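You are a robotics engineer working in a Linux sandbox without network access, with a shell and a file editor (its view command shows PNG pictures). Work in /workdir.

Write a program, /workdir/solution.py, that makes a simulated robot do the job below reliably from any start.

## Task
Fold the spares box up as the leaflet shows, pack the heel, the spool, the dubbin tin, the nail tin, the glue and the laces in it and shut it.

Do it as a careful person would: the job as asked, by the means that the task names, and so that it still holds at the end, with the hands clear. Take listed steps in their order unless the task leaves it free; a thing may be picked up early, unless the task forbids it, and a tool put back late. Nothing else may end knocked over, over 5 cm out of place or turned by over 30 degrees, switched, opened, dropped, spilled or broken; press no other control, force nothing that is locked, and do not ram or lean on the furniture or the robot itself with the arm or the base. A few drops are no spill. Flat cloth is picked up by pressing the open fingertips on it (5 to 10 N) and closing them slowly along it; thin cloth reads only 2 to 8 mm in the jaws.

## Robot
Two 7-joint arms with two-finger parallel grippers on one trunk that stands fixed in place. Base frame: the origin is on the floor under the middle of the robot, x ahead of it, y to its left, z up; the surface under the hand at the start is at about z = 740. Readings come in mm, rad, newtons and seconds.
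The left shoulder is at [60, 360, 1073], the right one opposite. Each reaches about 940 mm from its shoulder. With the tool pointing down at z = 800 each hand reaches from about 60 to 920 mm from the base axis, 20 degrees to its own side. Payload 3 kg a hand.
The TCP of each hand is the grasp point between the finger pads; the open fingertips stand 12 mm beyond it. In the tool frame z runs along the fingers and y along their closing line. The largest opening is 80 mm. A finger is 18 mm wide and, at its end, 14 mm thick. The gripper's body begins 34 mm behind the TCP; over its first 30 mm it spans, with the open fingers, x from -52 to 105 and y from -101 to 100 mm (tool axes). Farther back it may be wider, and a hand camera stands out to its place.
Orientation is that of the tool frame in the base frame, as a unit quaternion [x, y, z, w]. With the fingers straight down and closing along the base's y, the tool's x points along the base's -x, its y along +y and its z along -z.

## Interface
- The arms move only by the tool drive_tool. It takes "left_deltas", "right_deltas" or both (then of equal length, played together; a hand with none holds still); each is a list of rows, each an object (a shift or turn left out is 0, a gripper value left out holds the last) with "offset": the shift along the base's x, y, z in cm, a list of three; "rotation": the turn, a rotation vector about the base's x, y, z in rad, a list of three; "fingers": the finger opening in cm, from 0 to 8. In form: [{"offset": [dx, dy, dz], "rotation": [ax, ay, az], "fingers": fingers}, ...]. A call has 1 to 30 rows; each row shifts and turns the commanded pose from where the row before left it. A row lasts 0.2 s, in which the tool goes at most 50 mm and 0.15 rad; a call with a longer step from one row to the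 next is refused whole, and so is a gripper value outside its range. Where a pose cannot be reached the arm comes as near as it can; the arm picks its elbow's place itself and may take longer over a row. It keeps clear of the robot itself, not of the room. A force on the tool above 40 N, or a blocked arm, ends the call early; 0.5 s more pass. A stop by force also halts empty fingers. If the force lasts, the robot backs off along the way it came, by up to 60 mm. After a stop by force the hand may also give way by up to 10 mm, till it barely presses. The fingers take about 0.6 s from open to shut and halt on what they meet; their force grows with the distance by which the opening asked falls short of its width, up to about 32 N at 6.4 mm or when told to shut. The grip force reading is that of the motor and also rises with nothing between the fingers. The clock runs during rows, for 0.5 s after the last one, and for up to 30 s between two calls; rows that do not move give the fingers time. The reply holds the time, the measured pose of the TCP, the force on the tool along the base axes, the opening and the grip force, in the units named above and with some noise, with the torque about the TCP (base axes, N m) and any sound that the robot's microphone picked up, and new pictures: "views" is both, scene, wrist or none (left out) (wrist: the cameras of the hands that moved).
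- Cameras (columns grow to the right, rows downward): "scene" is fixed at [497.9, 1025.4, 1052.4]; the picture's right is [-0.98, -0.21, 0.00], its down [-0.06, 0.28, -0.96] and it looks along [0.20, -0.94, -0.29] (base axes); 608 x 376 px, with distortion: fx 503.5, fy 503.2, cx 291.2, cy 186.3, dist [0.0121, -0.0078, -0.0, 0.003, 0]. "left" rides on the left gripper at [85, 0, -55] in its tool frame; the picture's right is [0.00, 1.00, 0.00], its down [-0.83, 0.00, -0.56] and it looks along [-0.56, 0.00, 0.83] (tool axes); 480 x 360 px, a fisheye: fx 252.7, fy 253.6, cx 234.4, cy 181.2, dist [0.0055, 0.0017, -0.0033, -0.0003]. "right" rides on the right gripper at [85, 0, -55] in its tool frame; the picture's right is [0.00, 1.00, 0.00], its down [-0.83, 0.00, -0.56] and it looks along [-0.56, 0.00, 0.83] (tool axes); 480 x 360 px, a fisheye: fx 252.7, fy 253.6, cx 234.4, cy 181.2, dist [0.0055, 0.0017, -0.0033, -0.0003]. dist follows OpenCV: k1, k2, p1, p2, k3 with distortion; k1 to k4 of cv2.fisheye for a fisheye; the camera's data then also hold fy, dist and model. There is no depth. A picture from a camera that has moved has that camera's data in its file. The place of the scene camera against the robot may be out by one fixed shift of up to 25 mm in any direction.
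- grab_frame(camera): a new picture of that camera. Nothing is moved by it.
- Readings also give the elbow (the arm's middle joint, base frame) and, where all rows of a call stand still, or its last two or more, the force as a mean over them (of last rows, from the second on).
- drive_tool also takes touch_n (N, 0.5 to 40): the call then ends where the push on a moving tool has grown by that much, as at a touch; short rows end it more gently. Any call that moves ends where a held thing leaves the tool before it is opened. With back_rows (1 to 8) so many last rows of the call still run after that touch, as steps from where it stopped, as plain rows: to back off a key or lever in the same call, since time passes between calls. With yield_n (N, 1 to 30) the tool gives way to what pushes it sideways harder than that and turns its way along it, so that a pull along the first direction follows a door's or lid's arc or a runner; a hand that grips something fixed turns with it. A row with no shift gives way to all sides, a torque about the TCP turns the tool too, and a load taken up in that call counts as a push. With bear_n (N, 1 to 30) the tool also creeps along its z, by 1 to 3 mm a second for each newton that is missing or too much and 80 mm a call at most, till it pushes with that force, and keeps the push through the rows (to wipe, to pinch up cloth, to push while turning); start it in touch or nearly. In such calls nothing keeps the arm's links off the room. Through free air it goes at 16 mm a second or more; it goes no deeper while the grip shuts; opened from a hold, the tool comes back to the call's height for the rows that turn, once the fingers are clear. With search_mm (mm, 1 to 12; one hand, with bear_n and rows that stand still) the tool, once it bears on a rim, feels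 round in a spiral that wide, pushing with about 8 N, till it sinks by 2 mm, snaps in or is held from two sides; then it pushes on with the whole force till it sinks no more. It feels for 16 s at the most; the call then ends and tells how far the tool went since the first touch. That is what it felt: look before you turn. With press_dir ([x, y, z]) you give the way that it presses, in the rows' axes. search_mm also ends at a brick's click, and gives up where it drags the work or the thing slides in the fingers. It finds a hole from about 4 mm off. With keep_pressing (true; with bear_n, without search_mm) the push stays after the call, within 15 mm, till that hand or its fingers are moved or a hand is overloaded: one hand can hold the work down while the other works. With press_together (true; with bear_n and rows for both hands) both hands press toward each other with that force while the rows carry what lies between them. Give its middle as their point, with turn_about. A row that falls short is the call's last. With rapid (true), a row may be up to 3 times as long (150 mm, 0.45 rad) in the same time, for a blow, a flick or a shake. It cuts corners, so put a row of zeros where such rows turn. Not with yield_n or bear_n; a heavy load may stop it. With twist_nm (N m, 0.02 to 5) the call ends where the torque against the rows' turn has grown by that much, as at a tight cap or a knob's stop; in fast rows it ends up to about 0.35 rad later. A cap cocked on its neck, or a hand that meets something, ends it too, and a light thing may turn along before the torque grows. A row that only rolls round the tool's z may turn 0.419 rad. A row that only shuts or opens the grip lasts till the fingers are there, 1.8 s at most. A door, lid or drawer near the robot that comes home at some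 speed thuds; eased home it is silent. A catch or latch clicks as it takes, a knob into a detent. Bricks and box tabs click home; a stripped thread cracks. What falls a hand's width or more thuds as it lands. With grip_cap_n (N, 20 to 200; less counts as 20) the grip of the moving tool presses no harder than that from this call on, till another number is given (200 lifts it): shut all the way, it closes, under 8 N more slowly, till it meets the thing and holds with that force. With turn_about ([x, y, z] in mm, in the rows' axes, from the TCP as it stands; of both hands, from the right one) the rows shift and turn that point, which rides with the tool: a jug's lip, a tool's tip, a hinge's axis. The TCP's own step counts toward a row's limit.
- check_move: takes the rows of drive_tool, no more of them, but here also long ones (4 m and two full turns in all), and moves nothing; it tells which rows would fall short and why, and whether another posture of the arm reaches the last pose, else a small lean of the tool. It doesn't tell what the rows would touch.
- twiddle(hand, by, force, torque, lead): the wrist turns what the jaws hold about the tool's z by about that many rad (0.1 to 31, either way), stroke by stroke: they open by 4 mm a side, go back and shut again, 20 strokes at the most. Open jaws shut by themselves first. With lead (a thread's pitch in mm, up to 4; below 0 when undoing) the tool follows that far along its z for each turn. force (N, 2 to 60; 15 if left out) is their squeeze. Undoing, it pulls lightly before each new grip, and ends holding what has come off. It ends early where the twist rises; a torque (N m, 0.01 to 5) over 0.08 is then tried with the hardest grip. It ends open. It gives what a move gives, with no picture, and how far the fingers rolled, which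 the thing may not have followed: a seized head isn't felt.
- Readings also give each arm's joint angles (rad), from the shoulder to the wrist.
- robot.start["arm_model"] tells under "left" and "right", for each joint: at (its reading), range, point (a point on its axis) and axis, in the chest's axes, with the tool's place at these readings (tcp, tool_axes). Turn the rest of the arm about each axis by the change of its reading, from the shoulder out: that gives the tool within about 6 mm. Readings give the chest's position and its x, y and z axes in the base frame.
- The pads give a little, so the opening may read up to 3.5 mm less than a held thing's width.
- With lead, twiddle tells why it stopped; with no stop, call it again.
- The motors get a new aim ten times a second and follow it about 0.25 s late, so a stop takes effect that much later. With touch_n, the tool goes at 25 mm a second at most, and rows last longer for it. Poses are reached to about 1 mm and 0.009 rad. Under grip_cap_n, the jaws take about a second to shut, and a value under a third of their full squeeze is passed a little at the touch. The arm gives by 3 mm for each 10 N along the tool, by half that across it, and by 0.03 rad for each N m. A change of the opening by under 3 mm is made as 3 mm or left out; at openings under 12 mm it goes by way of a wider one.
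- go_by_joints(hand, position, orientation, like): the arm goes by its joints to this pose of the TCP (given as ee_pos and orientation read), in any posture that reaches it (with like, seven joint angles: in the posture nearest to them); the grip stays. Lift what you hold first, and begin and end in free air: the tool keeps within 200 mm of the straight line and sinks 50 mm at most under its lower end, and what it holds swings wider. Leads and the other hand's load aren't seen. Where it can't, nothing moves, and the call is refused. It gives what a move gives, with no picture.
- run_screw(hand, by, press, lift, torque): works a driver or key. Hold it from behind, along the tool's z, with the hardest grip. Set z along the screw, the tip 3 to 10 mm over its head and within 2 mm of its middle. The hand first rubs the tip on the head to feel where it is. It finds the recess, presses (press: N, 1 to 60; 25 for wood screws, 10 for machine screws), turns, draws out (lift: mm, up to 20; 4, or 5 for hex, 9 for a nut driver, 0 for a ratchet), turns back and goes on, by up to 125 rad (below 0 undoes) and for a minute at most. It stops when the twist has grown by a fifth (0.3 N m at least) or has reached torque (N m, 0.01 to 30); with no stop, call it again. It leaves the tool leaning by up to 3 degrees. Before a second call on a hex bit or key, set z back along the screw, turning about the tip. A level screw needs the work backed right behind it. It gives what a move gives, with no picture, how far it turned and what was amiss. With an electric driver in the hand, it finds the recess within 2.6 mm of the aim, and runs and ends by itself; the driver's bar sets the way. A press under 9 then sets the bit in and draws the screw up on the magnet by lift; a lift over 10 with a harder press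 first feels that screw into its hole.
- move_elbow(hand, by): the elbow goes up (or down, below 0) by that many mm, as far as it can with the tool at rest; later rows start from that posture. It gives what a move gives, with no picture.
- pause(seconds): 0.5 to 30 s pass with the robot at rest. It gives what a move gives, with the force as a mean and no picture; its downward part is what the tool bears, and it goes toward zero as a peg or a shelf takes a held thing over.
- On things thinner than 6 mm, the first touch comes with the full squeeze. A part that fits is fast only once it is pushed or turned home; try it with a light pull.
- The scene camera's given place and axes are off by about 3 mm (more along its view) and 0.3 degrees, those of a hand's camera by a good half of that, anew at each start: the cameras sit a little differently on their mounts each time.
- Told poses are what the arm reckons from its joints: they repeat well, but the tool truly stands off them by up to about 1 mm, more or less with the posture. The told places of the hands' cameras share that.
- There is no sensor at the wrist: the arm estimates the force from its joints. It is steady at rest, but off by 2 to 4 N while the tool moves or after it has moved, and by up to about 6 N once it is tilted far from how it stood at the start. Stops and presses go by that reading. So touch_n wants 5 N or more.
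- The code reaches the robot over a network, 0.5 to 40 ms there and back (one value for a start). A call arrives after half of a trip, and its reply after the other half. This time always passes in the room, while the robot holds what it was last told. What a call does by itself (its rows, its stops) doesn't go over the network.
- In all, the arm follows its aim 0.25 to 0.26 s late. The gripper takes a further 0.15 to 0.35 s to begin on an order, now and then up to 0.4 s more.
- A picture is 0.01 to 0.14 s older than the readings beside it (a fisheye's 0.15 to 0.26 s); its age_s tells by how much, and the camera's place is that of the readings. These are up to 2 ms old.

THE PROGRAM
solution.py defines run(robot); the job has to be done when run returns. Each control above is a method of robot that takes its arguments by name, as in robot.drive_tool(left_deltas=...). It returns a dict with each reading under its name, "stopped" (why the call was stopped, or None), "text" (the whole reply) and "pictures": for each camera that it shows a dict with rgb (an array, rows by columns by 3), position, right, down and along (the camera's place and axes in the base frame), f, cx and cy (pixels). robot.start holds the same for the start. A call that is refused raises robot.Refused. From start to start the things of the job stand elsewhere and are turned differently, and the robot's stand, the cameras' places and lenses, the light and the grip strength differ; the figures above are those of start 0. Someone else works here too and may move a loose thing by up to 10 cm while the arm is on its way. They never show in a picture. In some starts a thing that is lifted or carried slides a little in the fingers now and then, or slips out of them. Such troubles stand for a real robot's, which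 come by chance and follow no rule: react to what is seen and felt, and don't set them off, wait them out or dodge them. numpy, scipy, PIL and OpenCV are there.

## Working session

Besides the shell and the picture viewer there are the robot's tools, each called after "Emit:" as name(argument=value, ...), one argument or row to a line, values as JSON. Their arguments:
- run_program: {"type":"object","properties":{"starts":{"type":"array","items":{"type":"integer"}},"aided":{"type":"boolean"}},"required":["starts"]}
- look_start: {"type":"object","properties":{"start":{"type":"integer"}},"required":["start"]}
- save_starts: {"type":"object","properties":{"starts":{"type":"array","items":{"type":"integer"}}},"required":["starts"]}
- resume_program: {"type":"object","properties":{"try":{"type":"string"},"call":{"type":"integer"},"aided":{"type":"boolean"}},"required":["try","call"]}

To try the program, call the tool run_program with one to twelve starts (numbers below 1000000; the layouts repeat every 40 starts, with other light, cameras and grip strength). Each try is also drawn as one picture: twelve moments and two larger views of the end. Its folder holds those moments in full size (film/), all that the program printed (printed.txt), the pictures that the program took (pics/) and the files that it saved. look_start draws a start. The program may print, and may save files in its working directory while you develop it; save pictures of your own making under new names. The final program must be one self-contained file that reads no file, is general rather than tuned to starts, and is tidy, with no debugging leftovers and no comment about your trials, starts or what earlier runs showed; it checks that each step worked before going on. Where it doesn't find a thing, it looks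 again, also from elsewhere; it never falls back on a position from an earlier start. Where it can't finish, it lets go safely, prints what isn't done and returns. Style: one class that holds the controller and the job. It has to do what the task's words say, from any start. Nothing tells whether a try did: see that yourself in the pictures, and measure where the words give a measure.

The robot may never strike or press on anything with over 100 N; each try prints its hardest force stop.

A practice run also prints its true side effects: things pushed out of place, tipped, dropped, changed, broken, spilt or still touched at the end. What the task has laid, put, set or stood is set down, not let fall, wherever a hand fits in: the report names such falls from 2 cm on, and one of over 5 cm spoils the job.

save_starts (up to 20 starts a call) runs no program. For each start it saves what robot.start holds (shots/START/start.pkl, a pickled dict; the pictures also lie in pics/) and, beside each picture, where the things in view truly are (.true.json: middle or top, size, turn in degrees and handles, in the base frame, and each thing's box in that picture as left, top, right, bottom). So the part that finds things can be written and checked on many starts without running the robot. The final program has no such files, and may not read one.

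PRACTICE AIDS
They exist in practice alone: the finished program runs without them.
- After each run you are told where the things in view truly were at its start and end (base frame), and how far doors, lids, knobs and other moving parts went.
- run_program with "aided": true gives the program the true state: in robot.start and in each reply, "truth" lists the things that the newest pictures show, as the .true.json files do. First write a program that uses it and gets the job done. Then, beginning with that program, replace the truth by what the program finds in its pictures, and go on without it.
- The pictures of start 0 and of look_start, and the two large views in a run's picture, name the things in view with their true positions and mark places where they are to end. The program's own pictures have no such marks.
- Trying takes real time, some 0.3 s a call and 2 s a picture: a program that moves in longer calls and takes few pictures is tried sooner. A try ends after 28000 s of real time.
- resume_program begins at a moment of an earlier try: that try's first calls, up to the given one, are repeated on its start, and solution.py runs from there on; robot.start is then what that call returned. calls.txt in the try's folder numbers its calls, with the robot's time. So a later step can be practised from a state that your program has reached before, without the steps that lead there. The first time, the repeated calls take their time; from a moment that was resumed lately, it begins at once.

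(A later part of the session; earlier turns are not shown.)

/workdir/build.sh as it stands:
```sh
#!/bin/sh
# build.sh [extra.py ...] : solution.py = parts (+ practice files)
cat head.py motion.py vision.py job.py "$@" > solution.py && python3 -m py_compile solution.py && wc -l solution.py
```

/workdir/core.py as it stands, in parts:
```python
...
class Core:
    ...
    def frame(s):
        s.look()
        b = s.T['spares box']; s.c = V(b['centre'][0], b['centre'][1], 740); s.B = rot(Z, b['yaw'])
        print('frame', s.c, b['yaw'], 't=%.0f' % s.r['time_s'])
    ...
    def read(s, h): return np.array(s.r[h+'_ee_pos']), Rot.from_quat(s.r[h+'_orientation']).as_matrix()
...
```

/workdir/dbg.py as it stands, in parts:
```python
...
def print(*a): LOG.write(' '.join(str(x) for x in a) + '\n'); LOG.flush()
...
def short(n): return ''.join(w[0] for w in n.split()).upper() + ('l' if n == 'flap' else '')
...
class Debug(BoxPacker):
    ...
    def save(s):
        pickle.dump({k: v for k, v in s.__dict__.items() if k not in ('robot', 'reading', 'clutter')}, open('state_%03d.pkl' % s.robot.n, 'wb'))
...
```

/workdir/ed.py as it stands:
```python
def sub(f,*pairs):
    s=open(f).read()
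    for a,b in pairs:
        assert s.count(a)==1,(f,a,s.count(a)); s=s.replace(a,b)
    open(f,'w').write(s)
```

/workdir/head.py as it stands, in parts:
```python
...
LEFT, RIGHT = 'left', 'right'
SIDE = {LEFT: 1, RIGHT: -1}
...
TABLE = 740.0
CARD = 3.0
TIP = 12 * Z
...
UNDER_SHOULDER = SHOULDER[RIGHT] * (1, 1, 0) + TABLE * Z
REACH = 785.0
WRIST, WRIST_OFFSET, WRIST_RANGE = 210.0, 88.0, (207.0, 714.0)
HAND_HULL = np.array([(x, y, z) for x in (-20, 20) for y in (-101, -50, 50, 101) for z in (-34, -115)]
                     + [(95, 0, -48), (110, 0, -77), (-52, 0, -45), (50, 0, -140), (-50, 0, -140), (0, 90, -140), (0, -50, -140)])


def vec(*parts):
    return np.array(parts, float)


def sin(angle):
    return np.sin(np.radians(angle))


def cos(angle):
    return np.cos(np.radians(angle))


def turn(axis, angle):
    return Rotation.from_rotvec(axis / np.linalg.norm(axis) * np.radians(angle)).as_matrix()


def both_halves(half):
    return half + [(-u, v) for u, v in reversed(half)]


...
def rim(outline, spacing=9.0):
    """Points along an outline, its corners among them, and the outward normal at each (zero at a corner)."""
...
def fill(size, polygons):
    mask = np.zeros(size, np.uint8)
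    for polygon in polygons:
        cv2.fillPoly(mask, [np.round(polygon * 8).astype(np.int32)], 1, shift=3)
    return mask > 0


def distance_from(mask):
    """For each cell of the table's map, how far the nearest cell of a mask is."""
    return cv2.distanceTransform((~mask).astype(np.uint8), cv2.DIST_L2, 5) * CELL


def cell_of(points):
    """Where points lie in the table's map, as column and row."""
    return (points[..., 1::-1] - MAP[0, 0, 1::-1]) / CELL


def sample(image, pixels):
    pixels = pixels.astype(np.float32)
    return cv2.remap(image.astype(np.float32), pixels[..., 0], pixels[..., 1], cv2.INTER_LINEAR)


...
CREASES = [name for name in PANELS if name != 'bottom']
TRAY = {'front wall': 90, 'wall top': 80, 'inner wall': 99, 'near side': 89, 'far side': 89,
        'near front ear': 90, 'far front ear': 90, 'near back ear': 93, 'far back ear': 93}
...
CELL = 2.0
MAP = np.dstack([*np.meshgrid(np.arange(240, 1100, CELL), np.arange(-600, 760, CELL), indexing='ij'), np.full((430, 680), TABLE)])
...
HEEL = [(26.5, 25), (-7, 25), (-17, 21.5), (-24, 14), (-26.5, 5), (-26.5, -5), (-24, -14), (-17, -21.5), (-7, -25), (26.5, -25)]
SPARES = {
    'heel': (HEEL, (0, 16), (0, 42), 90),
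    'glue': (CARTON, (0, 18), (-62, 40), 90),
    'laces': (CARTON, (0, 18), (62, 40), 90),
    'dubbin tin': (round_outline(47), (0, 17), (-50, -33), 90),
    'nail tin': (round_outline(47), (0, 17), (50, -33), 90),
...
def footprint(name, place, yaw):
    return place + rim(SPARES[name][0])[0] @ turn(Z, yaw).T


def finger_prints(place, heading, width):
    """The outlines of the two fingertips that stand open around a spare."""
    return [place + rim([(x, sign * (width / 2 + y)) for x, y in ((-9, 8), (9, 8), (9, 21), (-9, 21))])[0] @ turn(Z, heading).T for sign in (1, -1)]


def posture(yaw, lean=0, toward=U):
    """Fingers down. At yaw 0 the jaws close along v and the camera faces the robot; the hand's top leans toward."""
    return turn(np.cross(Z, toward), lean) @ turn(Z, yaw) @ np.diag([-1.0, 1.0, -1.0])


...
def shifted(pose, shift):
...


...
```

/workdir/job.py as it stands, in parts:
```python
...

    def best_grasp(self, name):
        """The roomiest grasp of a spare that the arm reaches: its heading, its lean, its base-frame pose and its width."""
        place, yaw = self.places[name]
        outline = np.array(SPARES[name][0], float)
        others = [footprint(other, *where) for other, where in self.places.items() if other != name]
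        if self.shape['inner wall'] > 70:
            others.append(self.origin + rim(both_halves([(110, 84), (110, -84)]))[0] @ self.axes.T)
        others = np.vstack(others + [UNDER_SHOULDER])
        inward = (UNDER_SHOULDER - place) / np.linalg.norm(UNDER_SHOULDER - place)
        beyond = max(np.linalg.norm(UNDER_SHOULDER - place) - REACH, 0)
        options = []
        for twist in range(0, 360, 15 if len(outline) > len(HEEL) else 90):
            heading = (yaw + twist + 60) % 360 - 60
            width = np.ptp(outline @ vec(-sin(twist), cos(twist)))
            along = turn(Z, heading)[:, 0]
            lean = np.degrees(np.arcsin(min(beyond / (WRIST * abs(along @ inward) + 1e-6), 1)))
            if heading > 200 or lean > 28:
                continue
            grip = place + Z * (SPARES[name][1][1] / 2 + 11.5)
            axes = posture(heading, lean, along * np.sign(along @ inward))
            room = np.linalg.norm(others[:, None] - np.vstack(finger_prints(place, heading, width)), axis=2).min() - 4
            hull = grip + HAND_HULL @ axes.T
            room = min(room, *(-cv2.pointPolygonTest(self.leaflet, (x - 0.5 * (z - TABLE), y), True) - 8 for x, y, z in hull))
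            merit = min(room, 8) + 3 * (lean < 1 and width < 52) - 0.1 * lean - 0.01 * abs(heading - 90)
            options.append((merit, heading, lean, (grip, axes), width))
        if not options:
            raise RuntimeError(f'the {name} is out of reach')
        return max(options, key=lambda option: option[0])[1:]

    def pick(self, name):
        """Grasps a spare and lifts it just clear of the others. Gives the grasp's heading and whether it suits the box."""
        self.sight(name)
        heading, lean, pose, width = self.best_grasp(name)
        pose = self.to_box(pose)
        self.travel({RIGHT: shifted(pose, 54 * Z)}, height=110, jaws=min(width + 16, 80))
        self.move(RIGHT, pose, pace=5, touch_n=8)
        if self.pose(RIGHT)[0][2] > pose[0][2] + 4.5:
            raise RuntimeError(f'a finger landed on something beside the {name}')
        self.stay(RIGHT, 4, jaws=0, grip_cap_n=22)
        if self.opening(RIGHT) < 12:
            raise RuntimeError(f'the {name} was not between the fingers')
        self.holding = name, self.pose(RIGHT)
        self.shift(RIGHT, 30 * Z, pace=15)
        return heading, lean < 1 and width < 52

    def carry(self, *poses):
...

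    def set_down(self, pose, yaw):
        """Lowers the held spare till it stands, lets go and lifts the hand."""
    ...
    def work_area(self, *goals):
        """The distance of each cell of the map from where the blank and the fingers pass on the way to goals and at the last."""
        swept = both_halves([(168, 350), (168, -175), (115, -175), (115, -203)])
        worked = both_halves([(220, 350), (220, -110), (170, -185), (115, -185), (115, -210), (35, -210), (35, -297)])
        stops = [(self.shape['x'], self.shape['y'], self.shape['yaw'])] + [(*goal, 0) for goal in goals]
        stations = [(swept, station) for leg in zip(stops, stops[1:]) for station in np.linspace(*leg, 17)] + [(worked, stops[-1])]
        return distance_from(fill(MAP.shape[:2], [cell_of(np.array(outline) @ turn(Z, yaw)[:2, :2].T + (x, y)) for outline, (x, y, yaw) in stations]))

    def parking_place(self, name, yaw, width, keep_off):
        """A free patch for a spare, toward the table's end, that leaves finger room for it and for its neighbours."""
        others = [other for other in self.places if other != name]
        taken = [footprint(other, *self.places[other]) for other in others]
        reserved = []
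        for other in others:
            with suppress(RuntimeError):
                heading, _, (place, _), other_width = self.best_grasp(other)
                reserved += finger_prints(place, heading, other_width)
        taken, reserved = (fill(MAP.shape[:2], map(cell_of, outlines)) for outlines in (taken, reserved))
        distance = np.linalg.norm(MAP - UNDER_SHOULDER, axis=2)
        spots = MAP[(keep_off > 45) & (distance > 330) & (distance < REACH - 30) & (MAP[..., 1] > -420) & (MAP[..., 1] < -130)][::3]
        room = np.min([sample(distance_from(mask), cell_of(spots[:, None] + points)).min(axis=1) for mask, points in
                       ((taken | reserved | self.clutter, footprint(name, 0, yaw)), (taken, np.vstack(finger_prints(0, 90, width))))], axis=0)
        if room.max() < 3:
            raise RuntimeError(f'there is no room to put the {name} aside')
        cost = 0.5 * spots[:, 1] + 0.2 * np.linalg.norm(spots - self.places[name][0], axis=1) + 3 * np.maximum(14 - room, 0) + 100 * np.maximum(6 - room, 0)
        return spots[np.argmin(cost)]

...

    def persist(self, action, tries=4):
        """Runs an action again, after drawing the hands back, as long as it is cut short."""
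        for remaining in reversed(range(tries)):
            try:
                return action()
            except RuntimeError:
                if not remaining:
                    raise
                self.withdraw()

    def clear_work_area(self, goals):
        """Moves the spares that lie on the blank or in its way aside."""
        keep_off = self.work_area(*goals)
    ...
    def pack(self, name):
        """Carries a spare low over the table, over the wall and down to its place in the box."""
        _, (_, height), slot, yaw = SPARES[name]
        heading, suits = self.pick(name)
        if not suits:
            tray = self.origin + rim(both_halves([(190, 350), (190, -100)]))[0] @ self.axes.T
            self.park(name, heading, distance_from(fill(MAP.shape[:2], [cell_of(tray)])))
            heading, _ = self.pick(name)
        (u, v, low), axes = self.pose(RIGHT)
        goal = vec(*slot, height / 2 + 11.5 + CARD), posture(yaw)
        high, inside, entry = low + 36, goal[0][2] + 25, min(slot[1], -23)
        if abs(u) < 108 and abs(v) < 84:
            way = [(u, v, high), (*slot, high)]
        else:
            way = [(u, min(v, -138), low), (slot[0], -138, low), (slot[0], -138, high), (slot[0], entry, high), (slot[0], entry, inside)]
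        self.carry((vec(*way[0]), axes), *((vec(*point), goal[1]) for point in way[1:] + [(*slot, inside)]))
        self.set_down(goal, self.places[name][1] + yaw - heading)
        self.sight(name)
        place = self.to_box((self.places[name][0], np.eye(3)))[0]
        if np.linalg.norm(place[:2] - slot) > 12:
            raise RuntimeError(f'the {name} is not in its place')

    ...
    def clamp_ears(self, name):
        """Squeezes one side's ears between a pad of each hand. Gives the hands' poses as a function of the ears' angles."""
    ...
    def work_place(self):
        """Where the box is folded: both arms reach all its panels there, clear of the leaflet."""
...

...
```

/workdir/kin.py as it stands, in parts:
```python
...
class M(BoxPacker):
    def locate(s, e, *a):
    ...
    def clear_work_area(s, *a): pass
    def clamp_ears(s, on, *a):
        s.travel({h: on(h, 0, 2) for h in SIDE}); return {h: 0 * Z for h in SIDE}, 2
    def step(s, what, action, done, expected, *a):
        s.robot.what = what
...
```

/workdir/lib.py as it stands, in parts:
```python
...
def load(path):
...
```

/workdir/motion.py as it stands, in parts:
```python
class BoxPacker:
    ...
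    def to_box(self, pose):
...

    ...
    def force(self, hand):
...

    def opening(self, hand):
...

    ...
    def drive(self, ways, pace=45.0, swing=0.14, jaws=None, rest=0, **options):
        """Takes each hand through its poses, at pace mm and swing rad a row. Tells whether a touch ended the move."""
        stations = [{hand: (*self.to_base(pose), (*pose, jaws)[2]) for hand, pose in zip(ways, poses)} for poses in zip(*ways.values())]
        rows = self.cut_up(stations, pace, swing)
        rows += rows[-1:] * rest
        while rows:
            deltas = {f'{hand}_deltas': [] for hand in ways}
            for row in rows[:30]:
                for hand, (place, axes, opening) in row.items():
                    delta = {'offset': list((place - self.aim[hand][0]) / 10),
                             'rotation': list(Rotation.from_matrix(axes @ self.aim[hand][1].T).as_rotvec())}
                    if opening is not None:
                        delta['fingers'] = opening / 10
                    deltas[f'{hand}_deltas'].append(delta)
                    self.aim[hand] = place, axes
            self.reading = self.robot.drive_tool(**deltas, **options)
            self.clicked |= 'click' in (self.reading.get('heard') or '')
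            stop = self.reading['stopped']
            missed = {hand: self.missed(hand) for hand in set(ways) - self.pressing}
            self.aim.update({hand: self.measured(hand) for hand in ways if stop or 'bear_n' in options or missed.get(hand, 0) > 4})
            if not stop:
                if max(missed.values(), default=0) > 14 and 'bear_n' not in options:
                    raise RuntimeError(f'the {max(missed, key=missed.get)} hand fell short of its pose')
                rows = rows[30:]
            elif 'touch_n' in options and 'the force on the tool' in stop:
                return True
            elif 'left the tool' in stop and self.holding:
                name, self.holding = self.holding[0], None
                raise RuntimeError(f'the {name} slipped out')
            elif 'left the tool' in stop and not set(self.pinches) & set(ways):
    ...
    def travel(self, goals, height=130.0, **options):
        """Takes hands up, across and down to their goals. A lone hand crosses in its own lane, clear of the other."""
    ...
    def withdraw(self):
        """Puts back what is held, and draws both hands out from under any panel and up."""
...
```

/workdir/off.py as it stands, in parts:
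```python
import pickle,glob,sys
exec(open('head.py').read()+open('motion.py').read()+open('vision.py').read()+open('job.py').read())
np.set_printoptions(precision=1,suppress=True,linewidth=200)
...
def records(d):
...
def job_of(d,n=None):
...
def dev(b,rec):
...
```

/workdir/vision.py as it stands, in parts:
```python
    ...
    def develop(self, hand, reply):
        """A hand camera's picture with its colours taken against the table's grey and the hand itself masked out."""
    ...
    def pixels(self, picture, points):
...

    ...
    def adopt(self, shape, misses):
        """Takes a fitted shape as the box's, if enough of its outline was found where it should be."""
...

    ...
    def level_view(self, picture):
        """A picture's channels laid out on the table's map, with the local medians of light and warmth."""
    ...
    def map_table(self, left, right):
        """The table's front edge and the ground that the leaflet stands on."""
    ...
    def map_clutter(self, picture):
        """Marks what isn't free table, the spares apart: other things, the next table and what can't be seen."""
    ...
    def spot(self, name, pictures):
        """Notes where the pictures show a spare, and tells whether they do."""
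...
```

```bash
cd /workdir && cat t11.py; python3 - <<'E'
exec(open('/workdir/off.py').read())
from PIL import Image
tiles=[]
for d in ('runs/062_start10','runs/062_start39','runs/062_start0'):
    rs=records(d); b=job_of(d,7); P=[dev(b,r) for r in rs[:6]]; b.map_table(P[2],P[3])
    for n in SPARES: b.spot(n,[P[3],P[5],P[1],P[2]])
    b.map_clutter(P[3])
    img=np.clip(sample(P[3]['rgb'],b.pixels(P[3],MAP)),0,255).astype(np.uint8)
    x,y=b.work_place(); backed=max(x,b.table_edge+152); k=b.work_area((backed,y-1.5*max(backed-606,0)),(x,y))
    img[b.clutter]=img[b.clutter]//2+(100,0,0); img[(k>0)&(k<3)]=(255,255,0); dist=np.linalg.norm(MAP-UNDER_SHOULDER,axis=2); img[abs(dist-REACH)<1.5]=(0,255,0)
    tiles.append(img[60:380,20:380][::-1,::-1])
Image.fromarray(np.hstack(tiles)).resize((1620,480)).save('/tmp/a.png')
E
```

```text
exec(open('off.py').read())
import time
out=[]
for d in sys.argv[1:]:
    b=job_of(d,6); recs=records(d); P=[dev(b,r) for r in recs[:6]]
    b.map_table(P[2],P[3]); b.places={}
    for name in SPARES: b.spot(name,[P[3],P[5],P[1],P[2]])
    b.map_clutter(P[3])
    img=b.top_view(P[3],P[3]['rgb']).clip(0,255).astype(np.uint8).copy()
    x,y=b.work_place(); backed=max(x,b.table_edge+152); goals=(backed,y-1.5*max(backed-606,0)),(x,y)
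    ko=b.work_area(*goals); t=time.time(); n=0
    for name in sorted([n for n in b.places if sample(ko,cell_of(footprint(n,*b.places[n]))[None]).min()<7],key=lambda e:b.places[e][0][1]):
        h,lean,pose,w=b.best_grasp(name); yaw=b.places[name][1]+90-h; n+=1
        try: b.places[name]=b.parking_place(name,yaw,w,ko),yaw
        except RuntimeError as e: print(d,e)
    print(d,n,'%.1f'%(time.time()-t),[(int(g[0]),int(g[1]),int(g[3])) for g in map(b.best_grasp,b.places)])
    img[b.clutter]=img[b.clutter]*0.6+vec(100,0,0); img[np.abs(ko-45)<1.5]=(0,255,0); img[np.abs(np.linalg.norm(MAP-UNDER_SHOULDER,axis=2)-755)<1.5]=(0,0,255)
    for n,w in b.places.items():
        cv2.polylines(img,[cell_of(footprint(n,*w)).astype(np.int32)],True,(255,255,0),1); h,_,(p,_),wd=b.best_grasp(n)
        cv2.polylines(img,[cell_of(f).astype(np.int32) for f in finger_prints(p,h,wd)],True,(0,255,255),1)
    out.append(img[20:360,80:390][::-1,::-1])
while len(out)%4: out.append(out[0]*0)
cv2.imwrite('v/a.png',np.vstack([np.hstack(out[i:i+4]) for i in range(0,len(out),4)])[...,::-1])
```

View /tmp/a.png

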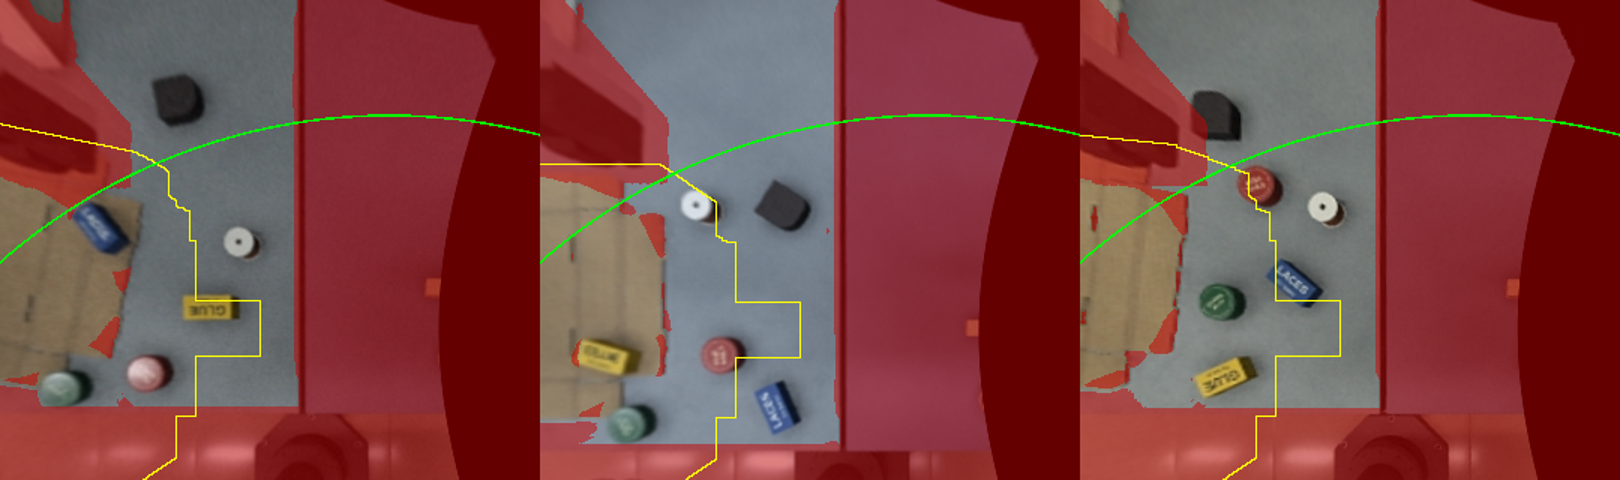

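```bash
cd /workdir && python3 - <<'E'
from ed import sub
s=open('job.py').read()
a=s.index("    def best_grasp(self, name):"); b=s.index("    def pick(self, name):")
s=s[:a]+'''    def obstacles(self, name):
        """What the hand must keep off when it handles a spare: for each kind, its map of gaps, its height and its slope."""
        spares = [footprint(other, *where) for other, where in self.places.items() if other != name]
        kinds = [(gaps_to(spares), 28, 0), (gaps_to([self.leaflet]) - 6, np.inf, 0.5)]
        if self.shape['inner wall'] > 70:
            outer, inner, lid = (gaps_to([self.outline(*corners)]) for corners in
                                 (((113, 88), (113, -88)), ((109, 81), (109, -77)), ((112, 270), (112, 120))))
            kinds += [(np.maximum(outer, -inner), 52, 0), (lid, np.inf, 0)]
        return kinds

    def outline(self, *half):
        """A figure that is symmetric in u, in the base frame."""
        return self.origin + rim(both_halves(list(half)))[0] @ self.axes.T

    def grasps(self, name):
        """The grasps of a spare, the best first: merit, heading, whether it suits the box, base-frame pose and width."""
        place, yaw = self.places[name]
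        outline, obstacles = np.array(SPARES[name][0], float), self.obstacles(name)
        inward = (UNDER_SHOULDER - place) / np.linalg.norm(UNDER_SHOULDER - place)
        beyond = max(np.linalg.norm(UNDER_SHOULDER - place) - REACH, 0)
        options = []
        for twist in range(0, 360, 15 if is_round(name) else 90):
            heading = (yaw + twist + 60) % 360 - 60
            width = np.ptp(outline @ vec(-sin(twist), cos(twist)))
            along = turn(Z, heading)[:, 0]
            lean = np.degrees(np.arcsin(min(beyond / (WRIST * abs(along @ inward) + 1e-6), 1)))
            if heading < 200 and lean < 50:
                pose = place + grip_height(name) * Z, posture(heading, min(lean, 40), along * np.sign(along @ inward))
                room, suits = hand_room(obstacles, pose[0][None], pose[1], width)[0], lean < 1 and width < 52
                options.append((2 * min(room, 3) + min(room, 10) / 2 + 4 * suits - 0.1 * lean - 0.01 * abs(heading - 90), heading, suits, pose, width))
        return sorted(options, key=lambda option: -option[0])

'''+s[b:]
a=s.index("    def parking_place(self, name, yaw, width, keep_off):"); b=s.index("    def persist(self, action, tries=4):")
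s=s[:a]+'''    def parking_place(self, name, heading, axes, keep_off):
        """A free patch toward the table's end for the held spare, with finger room for it and its neighbours: its place and turn."""
        obstacles, needed = self.obstacles(name), []
        for other in set(self.places) - {name}:
            for _, _, _, (place, other_axes), width in self.grasps(other)[:1]:
                needed += [place + tip @ other_axes.T for tip in fingertips(width)]
        ground = np.minimum.reduce([obstacles[0][0], gaps_to(needed) + 3, distance_from(self.clutter), keep_off - 9])
        spots = MAP[::2, ::2][((ground > 15) & (MAP[..., 1] < -100) & (np.linalg.norm(MAP - UNDER_SHOULDER, axis=2) < REACH - 5))[::2, ::2]]
        grips, narrow = spots + grip_height(name) * Z, np.ptp(SPARES[name][0], axis=0).min()
        options = []
        for spin in np.arange(0, 181, 30) - heading if len(spots) else ():
            yaw, tool = (heading if is_round(name) else self.places[name][1]) + spin, turn(Z, spin) @ axes
            room = np.minimum.reduce([sample(ground, cell_of(spots[:, None] + footprint(name, 0, yaw))).min(axis=1),
                                      hand_room(obstacles, grips, tool, self.opening(RIGHT) - 4), hand_room(obstacles, grips, posture(yaw), narrow),
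                                      hand_range(grips, tool)])
            cost = (0.5 * spots[:, 1] + 0.15 * np.linalg.norm(spots - self.places[name][0], axis=1) + 0.05 * abs(spin + heading - 90)
                    + 2 * np.maximum(10 - room, 0) + 100 * np.maximum(4 - room, 0))
            options += [(cost.min(), room[cost.argmin()], spots[cost.argmin()], spin)]
        _, room, spot, spin = min(options, key=lambda option: option[0], default=(0, -np.inf, 0, 0))
        if room < 0:
            raise RuntimeError(f'there is no room to put the {name} aside')
        return spot, spin

    def park(self, name, heading, keep_off):
        """Takes the held spare out in front of the box and sets it down out of the way."""
        (u, v, z), axes = self.pose(RIGHT)
        spot, spin = self.parking_place(name, heading, self.axes @ axes, keep_off)
        there = self.to_box((spot, axes))[0] + z * Z, turn(Z, spin) @ axes
        over = z + 36 * self.in_tray(u, v)
        self.carry((vec(u, v, over), axes), (vec(u, min(v, -138), over), axes), (vec(u, min(v, -138), z), axes), there)
        self.set_down(shifted(there, -30 * Z), self.places[name][1] + spin)

    def in_tray(self, u, v):
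        return self.shape['inner wall'] > 70 and abs(u) < 113 and abs(v) < 88

'''+s[b:]
open('job.py','w').write(s)
sub('job.py',("""        heading, lean, pose, width = self.best_grasp(name)
        pose = self.to_box(pose)
""","""        if not self.grasps(name):
            raise RuntimeError(f'the {name} is out of reach')
        _, heading, suits, pose, width = self.grasps(name)[0]
        pose = self.to_box(pose)
"""),("return heading, lean < 1 and width < 52","return heading, suits"),
("""        return distance_from(fill(MAP.shape[:2], [cell_of(np.array(outline) @ turn(Z, yaw)[:2, :2].T + (x, y)) for outline, (x, y, yaw) in stations]))
""","""        return gaps_to([np.array(outline) @ turn(Z, yaw)[:2, :2].T + (x, y) for outline, (x, y, yaw) in stations])
"""),
("""                self.withdraw()

    def clear_work_area""","""                self.withdraw()
                self.locate({})

    def clear_work_area"""),
('''"""Runs an action again, after drawing the hands back, as long as it is cut short."""''','''"""Runs an action again, after drawing the hands back and looking at the box, as long as it is cut short."""'''),
("tries=4","tries=6"),
("""        _, (_, height), slot, yaw = SPARES[name]
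        heading, suits = self.pick(name)
        if not suits:
            tray = self.origin + rim(both_halves([(190, 350), (190, -100)]))[0] @ self.axes.T
            self.park(name, heading, distance_from(fill(MAP.shape[:2], [cell_of(tray)])))
            heading, _ = self.pick(name)
""","""        slot, yaw = SPARES[name][2:]
        heading, suits = self.pick(name)
        if not suits:
            self.park(name, heading, gaps_to([self.outline((400, 350), (400, -110))]))
            heading, suits = self.pick(name)
        if not suits:
            raise RuntimeError(f"the {name} can't be held so that it fits its place")
"""),("goal = vec(*slot, height / 2 + 11.5 + CARD), posture(yaw)","goal = vec(*slot, grip_height(name) + CARD), posture(yaw)"),
("if abs(u) < 108 and abs(v) < 84:","if self.in_tray(u, v):"))
s=open('head.py').read()
a=s.index("def finger_prints("); b=s.index("def posture(")
s=s[:a]+'''def is_round(name):
    return len(SPARES[name][0]) > len(HEEL)


def grip_height(name):
    return SPARES[name][1][1] / 2 + 11.5


def fingertips(width):
    """The outlines, in the tool's frame, of the fingertips that stand open around a spare."""
    return [TIP + rim([(x, sign * (width / 2 + y)) for x, y in ((-9, 8), (9, 8), (9, 21), (-9, 21))])[0] for sign in (1, -1)]


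def hand_room(obstacles, places, axes, width):
    """For each place, the least gap between the obstacles and the right hand that stands open there around a spare."""
    knuckles = [(x, sign * (width / 2 + 34), -24) for x in (-10, 10) for sign in (1, -1)]
    points = np.vstack([*fingertips(width), knuckles, HAND_HULL]) @ axes.T
    heights = points[:, 2] + places[0, 2] - TABLE
    gaps = [sample(gaps, cell_of(places[:, None] + (points - slope * heights[:, None] * U)[heights < top])).min(axis=1)
            for gaps, top, slope in obstacles]
    return np.minimum(np.min(gaps, axis=0), 5 * heights.min())


def hand_range(places, axes):
    """For each place, by how much the right arm's wrist is inside the range that it covers with ease."""
    distance = np.linalg.norm((places - WRIST * axes[:, 2] - UNDER_SHOULDER)[:, :2], axis=1)
    return np.minimum(distance - 320, REACH + 5 - distance)


'''+s[b:]
open('head.py','w').write(s)
sub('head.py',("""def cell_of(points):""",'''def gaps_to(outlines):
    """For each cell of the table's map, how far outside all outlines it is; below zero inside one."""
    mask = fill(MAP.shape[:2], map(cell_of, outlines))
    return np.clip(distance_from(mask) - distance_from(~mask), -999, 999)


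def cell_of(points):'''),
("""HAND_HULL = np.array([(x, y, z) for x in (-20, 20) for y in (-101, -50, 50, 101) for z in (-34, -115)]
                     + [(95, 0, -48), (110, 0, -77), (-52, 0, -45), (50, 0, -140), (-50, 0, -140), (0, 90, -140), (0, -50, -140)])
""","""HAND_HULL = np.array([(x, y, -34) for x in (-20, 20) for y in range(-100, 101, 10)]
                     + [(x, y, -115) for x in (-20, 20) for y in (-101, -50, 50, 101)]
                     + [(x, y, z) for x, z in ((95, -48), (110, -77), (-52, -45), (-36, -45)) for y in (-15, 0, 15)]
                     + [(50, 0, -140), (-50, 0, -140), (0, 90, -140), (0, -50, -140)])
"""))
sub('motion.py',("""        rows += rows[-1:] * rest
""","""        still = all(np.allclose(rows[-1][hand][0], self.aim[hand][0]) for hand in ways)
        rows += rows[-1:] * rest
"""),("> 14 and 'bear_n' not in options:","> 14 and not still:"))
sub('kin.py',("""    def clamp_ears(s, on, *a):
        s.travel({h: on(h, 0, 2) for h in SIDE}); return {h: 0 * Z for h in SIDE}, 2
""","""    def force(s, hand):
        s.k = getattr(s, 'k', 0) + 1; return V * SIDE[hand] * 20 * ((s.k - 1) // 2 % 2)
"""))
E
grep -n "bear_n" motion.py job.py | cut -c1-150
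cat > t15.py <<'E'
# parking plan on all 40 layouts from the truth, with random shifts: t15.py [draw layouts...]
exec(open('off.py').read())
import json,time
def layout(s):
    T={}
    for f in glob.glob(f'shots/{s}/pics/*.true.json')+glob.glob(f'shots/{s}/*.true.json'):
        j=json.load(open(f)); j=j if isinstance(j,list) else j.get('things',j)
        for t in j: T[t['name']]=t
    return T
def setup(s,rng=None):
    T=layout(s); b=BoxPacker.__new__(BoxPacker); bx=T['spares box']; e=T['suede eraser']['centre'] if 'suede eraser' in T else None
    b.adopt(dict(dict.fromkeys(CREASES,0.),x=bx['centre'][0],y=bx['centre'][1],yaw=bx['yaw']),np.zeros(100))
    if e is None: return None
    b.table_edge=e[0]-164; end=e[1]+192; l=T['leaflet']
    b.leaflet=(np.array(l['centre'][:2])+np.array([(-96,215),(-96,-215),(204,-215),(204,215)])@turn(Z,l['yaw']+90)[:2,:2].T).astype(np.float32)
    b.clutter=(MAP[...,0]<b.table_edge+12)|(MAP[...,1]<end+12)
    b.places={n:(vec(*T[n]['centre'][:2],TABLE),T[n]['yaw']) for n in SPARES if n in T}
    return b
def shove(b,rng,n):
    for _ in range(50):
        a=rng.uniform(0,360); p=b.places[n][0]+rng.uniform(50,100)*vec(cos(a),sin(a),0); fp=footprint(n,p,b.places[n][1])
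        if np.hypot(*p[:2])<900 and min(sample(g,cell_of(fp)[None]).min() for g in (b.obstacles(n)[0][0],b.obstacles(n)[1][0],distance_from(b.clutter),gaps_to([b.outline((113,300),(113,-88))])))>12:
            b.places[n]=p,b.places[n][1]; return
def play(s,rng=None):
    b=setup(s); out=[]
    if b is None: return None,['no eraser']
    x,y=b.work_place(); backed=max(x,b.table_edge+152); ko=b.work_area((backed,y-1.5*max(backed-606,0)),(x,y)); b.ko=ko
    victim=rng.choice(list(b.places)) if rng else None
    def grasp(n):
        nonlocal victim
        if n==victim: shove(b,rng,n); victim=None
        g=b.grasps(n)
        if not g: raise RuntimeError(n+' out of reach %s'%b.places[n][0])
        _,h,suits,pose,w=g[0]; r=hand_room(b.obstacles(n),pose[0][None],pose[1],w)[0]
        if r<1: out.append('%s room %.0f'%(n,r))
        b.reading={'right_width':w}; return h,suits,pose
    def park(n,h,pose,k):
        spot,spin=b.parking_place(n,h,pose[1],k); b.places[n]=spot,b.places[n][1]+spin
    try:
        for n in sorted([n for n in b.places if sample(ko,cell_of(footprint(n,*b.places[n]))[None]).min()<7],key=lambda e:b.places[e][0][1]):
            h,suits,pose=grasp(n); park(n,h,pose,ko)
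        b.parked=dict(b.places)
        far=min(max(x,b.table_edge+112),b.leaflet[:,0].min()-265)
        b.adopt(dict(b.shape,**TRAY,x=max(far,b.table_edge+135),y=0,yaw=0),np.zeros(100))
        for n in list(b.places):
            h,suits,pose=grasp(n)
            if not suits:
                park(n,h,pose,gaps_to([b.outline((400,350),(400,-110))])); h,suits,pose=grasp(n)
                if not suits: out.append(n+' unsuited twice')
            del b.places[n]
    except RuntimeError as e: out.append('FAIL '+str(e))
    return b,out
if __name__=='__main__':
  if len(sys.argv)>1:
    tiles=[]
    for s in map(int,sys.argv[1:]):
        b,out=play(s); print(s,out); img=np.full((*MAP.shape[:2],3),200,np.uint8); img[b.clutter]=(200,120,120); img[b.ko<0]=(230,200,140)
        img[np.abs(np.linalg.norm(MAP-UNDER_SHOULDER,axis=2)-REACH)<1.5]=(0,0,255); b.places=getattr(b,'parked',b.places)
        for n,w in b.places.items():
            cv2.polylines(img,[cell_of(footprint(n,*w)).astype(np.int32)],True,(0,0,0),1); _,h,_,(p,a),wd=b.grasps(n)[0]
            cv2.polylines(img,[cell_of(p+f@a.T).astype(np.int32) for f in fingertips(wd)],True,(0,120,0),1)
        tiles.append(img[40:360,100:380][::-1,::-1])
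    cv2.imwrite('/tmp/a.png',np.hstack(tiles)[...,::-1])
  else:
    for s in range(40):
        t=time.time(); res=[play(s,np.random.default_rng(k+s*10) if k else None)[1] for k in range(4)]
        if any(res): print(s,res,'%.0fs'%(time.time()-t))
E
time python3 t15.py
```

```text
motion.py:77:            self.aim.update({hand: self.measured(hand) for hand in ways if stop or 'bear_n' in options or missed.get(hand, 0) > 4})
motion.py:130:        self.stay(hand, 3, bear_n=newtons, keep_pressing=True, press_dir=[0, 0, -1])
0 [['no eraser'], ['no eraser'], ['no eraser'], ['no eraser']] 0s
1 [['no eraser'], ['no eraser'], ['no eraser'], ['no eraser']] 0s
2 [['no eraser'], ['no eraser'], ['no eraser'], ['no eraser']] 0s
3 [['no eraser'], ['no eraser'], ['no eraser'], ['no eraser']] 0s
4 [['no eraser'], ['no eraser'], ['no eraser'], ['no eraser']] 0sTraceback (most recent call last):
  File "/workdir/t15.py", line 66, in <module>
    t=time.time(); res=[play(s,np.random.default_rng(k+s*10) if k else None)[1] for k in range(4)]
                        ~~~~^^^^^^^^^^^^^^^^^^^^^^^^^^^^^^^^^^^^^^^^^^^^^^^^
  File "/workdir/t15.py", line 25, in play
    b=setup(s); out=[]
  File "/workdir/t15.py", line 14, in setup
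    b.table_edge=e[0]-164; end=e[1]+192; l=T['leaflet']
                                           ~^^^^^^^^^^^
KeyError: 'leaflet'

real	0m0.305s
user	0m0.467s
sys	0m0.032s
```

```bash
cd /workdir && cat > t16.py <<'E'
exec(open('t15.py').read().split("if __name__")[0])
out={}
for s in range(40):
    st=pickle.load(open(f'shots/{s}/start.pkl','rb')); T=layout(s); bx=T['spares box']
    class Rb: start=st
    b=BoxPacker(Rb); P=[b.develop(h,st) for h in SIDE]
    b.adopt(dict(dict.fromkeys(CREASES,0.),x=bx['centre'][0],y=bx['centre'][1],yaw=bx['yaw']),np.zeros(100)); b.map_table(*P)
    v=b.level_view(P[1]); rows=(MAP[:,0,0]>b.table_edge+30)&(MAP[:,0,0]<b.table_edge+200)
    blue=np.median(v['warm'][rows],axis=0)<-0.17; end=MAP[0,np.flatnonzero(blue&(MAP[0,:,1]<-150)).max(initial=0),1]
    e=T.get('suede eraser',{}).get('centre'); l=T.get('leaflet',{}).get('centre')
    out[s]=(b.table_edge,end,b.leaflet)
    print(s,b.table_edge,end,int(b.leaflet[:,0].min()),e and (e[0]-164,e[1]+192),l and l[0]-96,[n for n in SPARES if n not in T],end=' | ')
pickle.dump(out,open('tables.pkl','wb'))
E
python3 t16.py
```

```text
0 444.0 -246.0 838 None None [] | 1 494.0 -344.0 951 None None [] | 2 450.0 -394.0 902 None None [] | 3 422.0 -298.0 871 None None [] | 4 240.0 -600.0 749 None None [] | 5 446.0 -350.0 890 (448.0, -340.0) None [] | 6 448.0 -292.0 868 None None [] | 7 446.0 -300.0 890 (448.0, -290.0) None [] | 8 402.0 -242.0 804 None None [] | 9 402.0 -350.0 818 None None [] | 10 456.0 -250.0 910 (448.0, -240.0) None [] | 11 438.0 -294.0 812 None None [] | 12 496.0 -346.0 934 (498.0, -340.0) None [] | 13 398.0 -390.0 847 None None [] | 14 240.0 -600.0 812 None None [] | 15 456.0 -346.0 863 None None [] | 16 428.0 -390.0 824 None 831.0 [] | 17 494.0 -346.0 922 None None [] | 18 240.0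 -600.0 861 None None [] | 19 240.0 -600.0 778 (348.0, -340.0) None [] | 20 494.0 -442.0 899 None None [] | 21 450.0 -346.0 918 None None [] | 22 240.0 -600.0 678 None 682.0 [] | 23 448.0 -246.0 894 (448.0, -240.0) None [] | 24 496.0 -346.0 928 None None [] | 25 240.0 -600.0 812 None 808.0 [] | 26 482.0 -294.0 836 None None [] | 27 416.0 -392.0 740 None None [] | 28 392.0 -348.0 797 None None [] | 29 240.0 -600.0 845 None None [] | 30 240.0 -600.0 756 None None [] | 31 478.0 -300.0 897 None None [] | 32 516.0 -296.0 830 None None [] | 33 240.0 -600.0 735 (348.0, -290.0) None [] | 34 240.0 -600.0 754 None 754.0 [] | 35 496.0 -394.0 882 None None [] | 36 446.0 -394.0 846 None None [] | 37 240.0 -600.0 839 None None [] | 38 240.0 -600.0 717 None None [] | 39 480.0 -252.0 841 (398.0, -240.0) None [] | 
```

```bash
cd /workdir && python3 - <<'E'
from ed import sub
sub('t15.py',("""    if e is None: return None
    b.table_edge=e[0]-164; end=e[1]+192; l=T['leaflet']
    b.leaflet=(np.array(l['centre'][:2])+np.array([(-96,215),(-96,-215),(204,-215),(204,215)])@turn(Z,l['yaw']+90)[:2,:2].T).astype(np.float32)
""","""    edge,end,b.leaflet=pickle.load(open('tables.pkl','rb'))[s]; xy=np.array([T[n]['centre'][:2] for n in SPARES])
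    b.table_edge=max(x for x in range(248,500,50) if x<min(xy[:,0].min()-22,b.leaflet[:,0].min()-375))
    end=end+6 if end>-590 else max(y for y in range(-440,-230,50) if y<xy[:,1].min()-25)
"""))
E
time python3 t15.py
```

```text
22 [['dubbin tin room 0'], ['dubbin tin room 0'], ['dubbin tin room 0'], ['dubbin tin room 0']] 3s
23 [['FAIL there is no room to put the heel aside'], ['FAIL there is no room to put the heel aside'], ['FAIL there is no room to put the heel aside'], ['FAIL there is no room to put the heel aside']] 2s<string>:128: RuntimeWarning: overflow encountered in multiply

real	2m39.088s
user	2m39.551s
sys	0m3.361s
```

```bash
cd /workdir && python3 t15.py 0 10 39 23 22 8 2>&1 | tail; python3 -c "
from PIL import Image
i=Image.open('/tmp/a.png'); i.resize((i.width*9//10,i.height*9//10)).save('/tmp/a.png')"
```

```text
<string>:128: RuntimeWarning: overflow encountered in multiply
0 []
10 []
39 []
23 ['FAIL there is no room to put the heel aside']
22 ['dubbin tin room 0']
8 []
```

View /tmp/a.png

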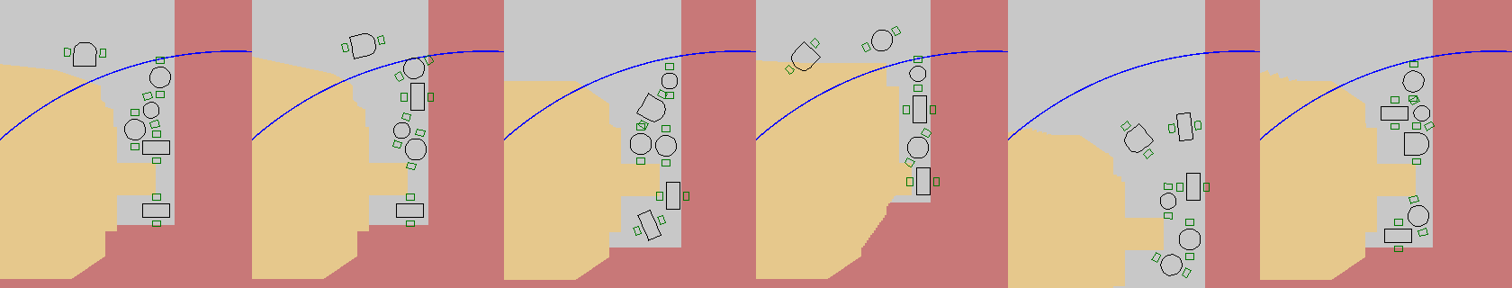

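```bash
cd /workdir && python3 - <<'E'
exec(open('t15.py').read().split("if __name__")[0])
for s in (5,7,10,12,19,23,33,39):
    T=layout(s); print(s,[(n,t['centre'][2],t.get('size')) for n,t in T.items() if not n.startswith('spares') and n not in SPARES])
b=setup(22); print(b.places['dubbin tin'],b.leaflet, [(round(g[0],1),g[1]) for g in b.grasps('dubbin tin')[:3]])
E
```

```text
5 [('cream jar', 763.0, [44.0, 44.0, 46.0]), ('suede eraser', 757.0, [48.0, 20.0, 34.0])]
7 [('suede eraser', 757.0, [48.0, 20.0, 34.0])]
10 [('suede eraser', 757.0, [48.0, 20.0, 34.0]), ('cream jar', 763.0, [44.0, 44.0, 46.0])]
12 [('suede eraser', 757.0, [48.0, 20.0, 34.0]), ('cream jar', 763.0, [44.0, 44.0, 46.0])]
19 [('suede eraser', 757.0, [48.0, 20.0, 34.0])]
23 [('suede eraser', 757.0, [48.0, 20.0, 34.0])]
33 [('suede eraser', 757.0, [48.0, 20.0, 34.0])]
39 [('suede eraser', 757.0, [48.0, 20.0, 34.0]), ('cream jar', 763.0, [44.0, 44.0, 46.0])]
(array([330., -14., 740.]), 26.0) [[678.5 450.9]
 [693.5  21.1]
 [993.3  31.6]
 [978.3 461.3]] [(np.float64(4.0), 86.0), (np.float64(3.9), 101.0), (np.float64(3.8), 71.0)]
```

```bash
cd /workdir && python3 - <<'E'
from ed import sub
sub('head.py',("    return cv2.distanceTransform((~mask).astype(np.uint8), cv2.DIST_L2, 5) * CELL","    return np.minimum(cv2.distanceTransform((~mask).astype(np.uint8), cv2.DIST_L2, 5), 500) * CELL"),
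("    return np.clip(distance_from(mask) - distance_from(~mask), -999, 999)","    return distance_from(mask) - distance_from(~mask)"),
("sample(gaps, cell_of(places[:, None] + (points - slope * heights[:, None] * U)[heights < top])).min(axis=1)","sample(gaps, cell_of(places[:, None] + (points - slope * heights[:, None] * U)[heights < top]).clip(0)).min(axis=1)"))
sub('job.py',("""        inward = (UNDER_SHOULDER - place) / np.linalg.norm(UNDER_SHOULDER - place)
        beyond = max(np.linalg.norm(UNDER_SHOULDER - place) - REACH, 0)
""","""        distance = np.linalg.norm(UNDER_SHOULDER - place)
        beyond = distance - np.clip(distance, 275, REACH)
        inward = (UNDER_SHOULDER - place) / distance * np.copysign(1, beyond)
"""),("np.arcsin(min(beyond / (WRIST","np.arcsin(min(abs(beyond) / (WRIST"))
sub('t15.py',("    end=end+6 if","    if e: b.table_edge=e[0]-164\n    end=end+6 if"))
E
python3 t15.py 23 22 0; python3 kin.py "[(448,844,654),(252,676,475)]" . | cut -c1-150 | grep "==\|slide\|ears"; ./build.sh dbg.py
```

```text
23 []
22 []
0 []
1368 solution.pyTraceback (most recent call last):
  File "/workdir/kin.py", line 73, in <module>
    b.fold_box(); b.step('shut', b.shut, 0, {})
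    ~~~~~~~~~~^^
  File "<string>", line 1246, in fold_box
  File "/workdir/kin.py", line 68, in step
    action(); s.locate(expected)
    ~~~~~~^^
  File "<string>", line 1246, in <lambda>
  File "<string>", line 1020, in peel_ears
  File "/workdir/kin.py", line 68, in step
    action(); s.locate(expected)
    ~~~~~~^^
  File "<string>", line 1020, in <lambda>
  File "<string>", line 1009, in slide_blank
  File "<string>", line 996, in clamp_ears
RuntimeError: the pads found no edge to bite on
```

```bash
cd /workdir && python3 - <<'E'
from ed import sub
sub('kin.py',("s.k = getattr(s, 'k', 0) + 1; return V * SIDE[hand] * 20 * ((s.k - 1) // 2 % 2)","return V * SIDE[hand] * 20 * ('idle' in sys._getframe(1).f_locals)"))
E
python3 kin.py "[(448,844,654),(252,676,475)]" . | cut -c1-150 | grep "==\|slide\|lift"
```

```text
== 448 844 [583.   0. 740.]
== 252 676 [411.   0. 740.]
   slide the blank        leaf 33 clamp_ears:986 right
   lift the far ears      clear -1 peel_ears:1023 hand-hand
```

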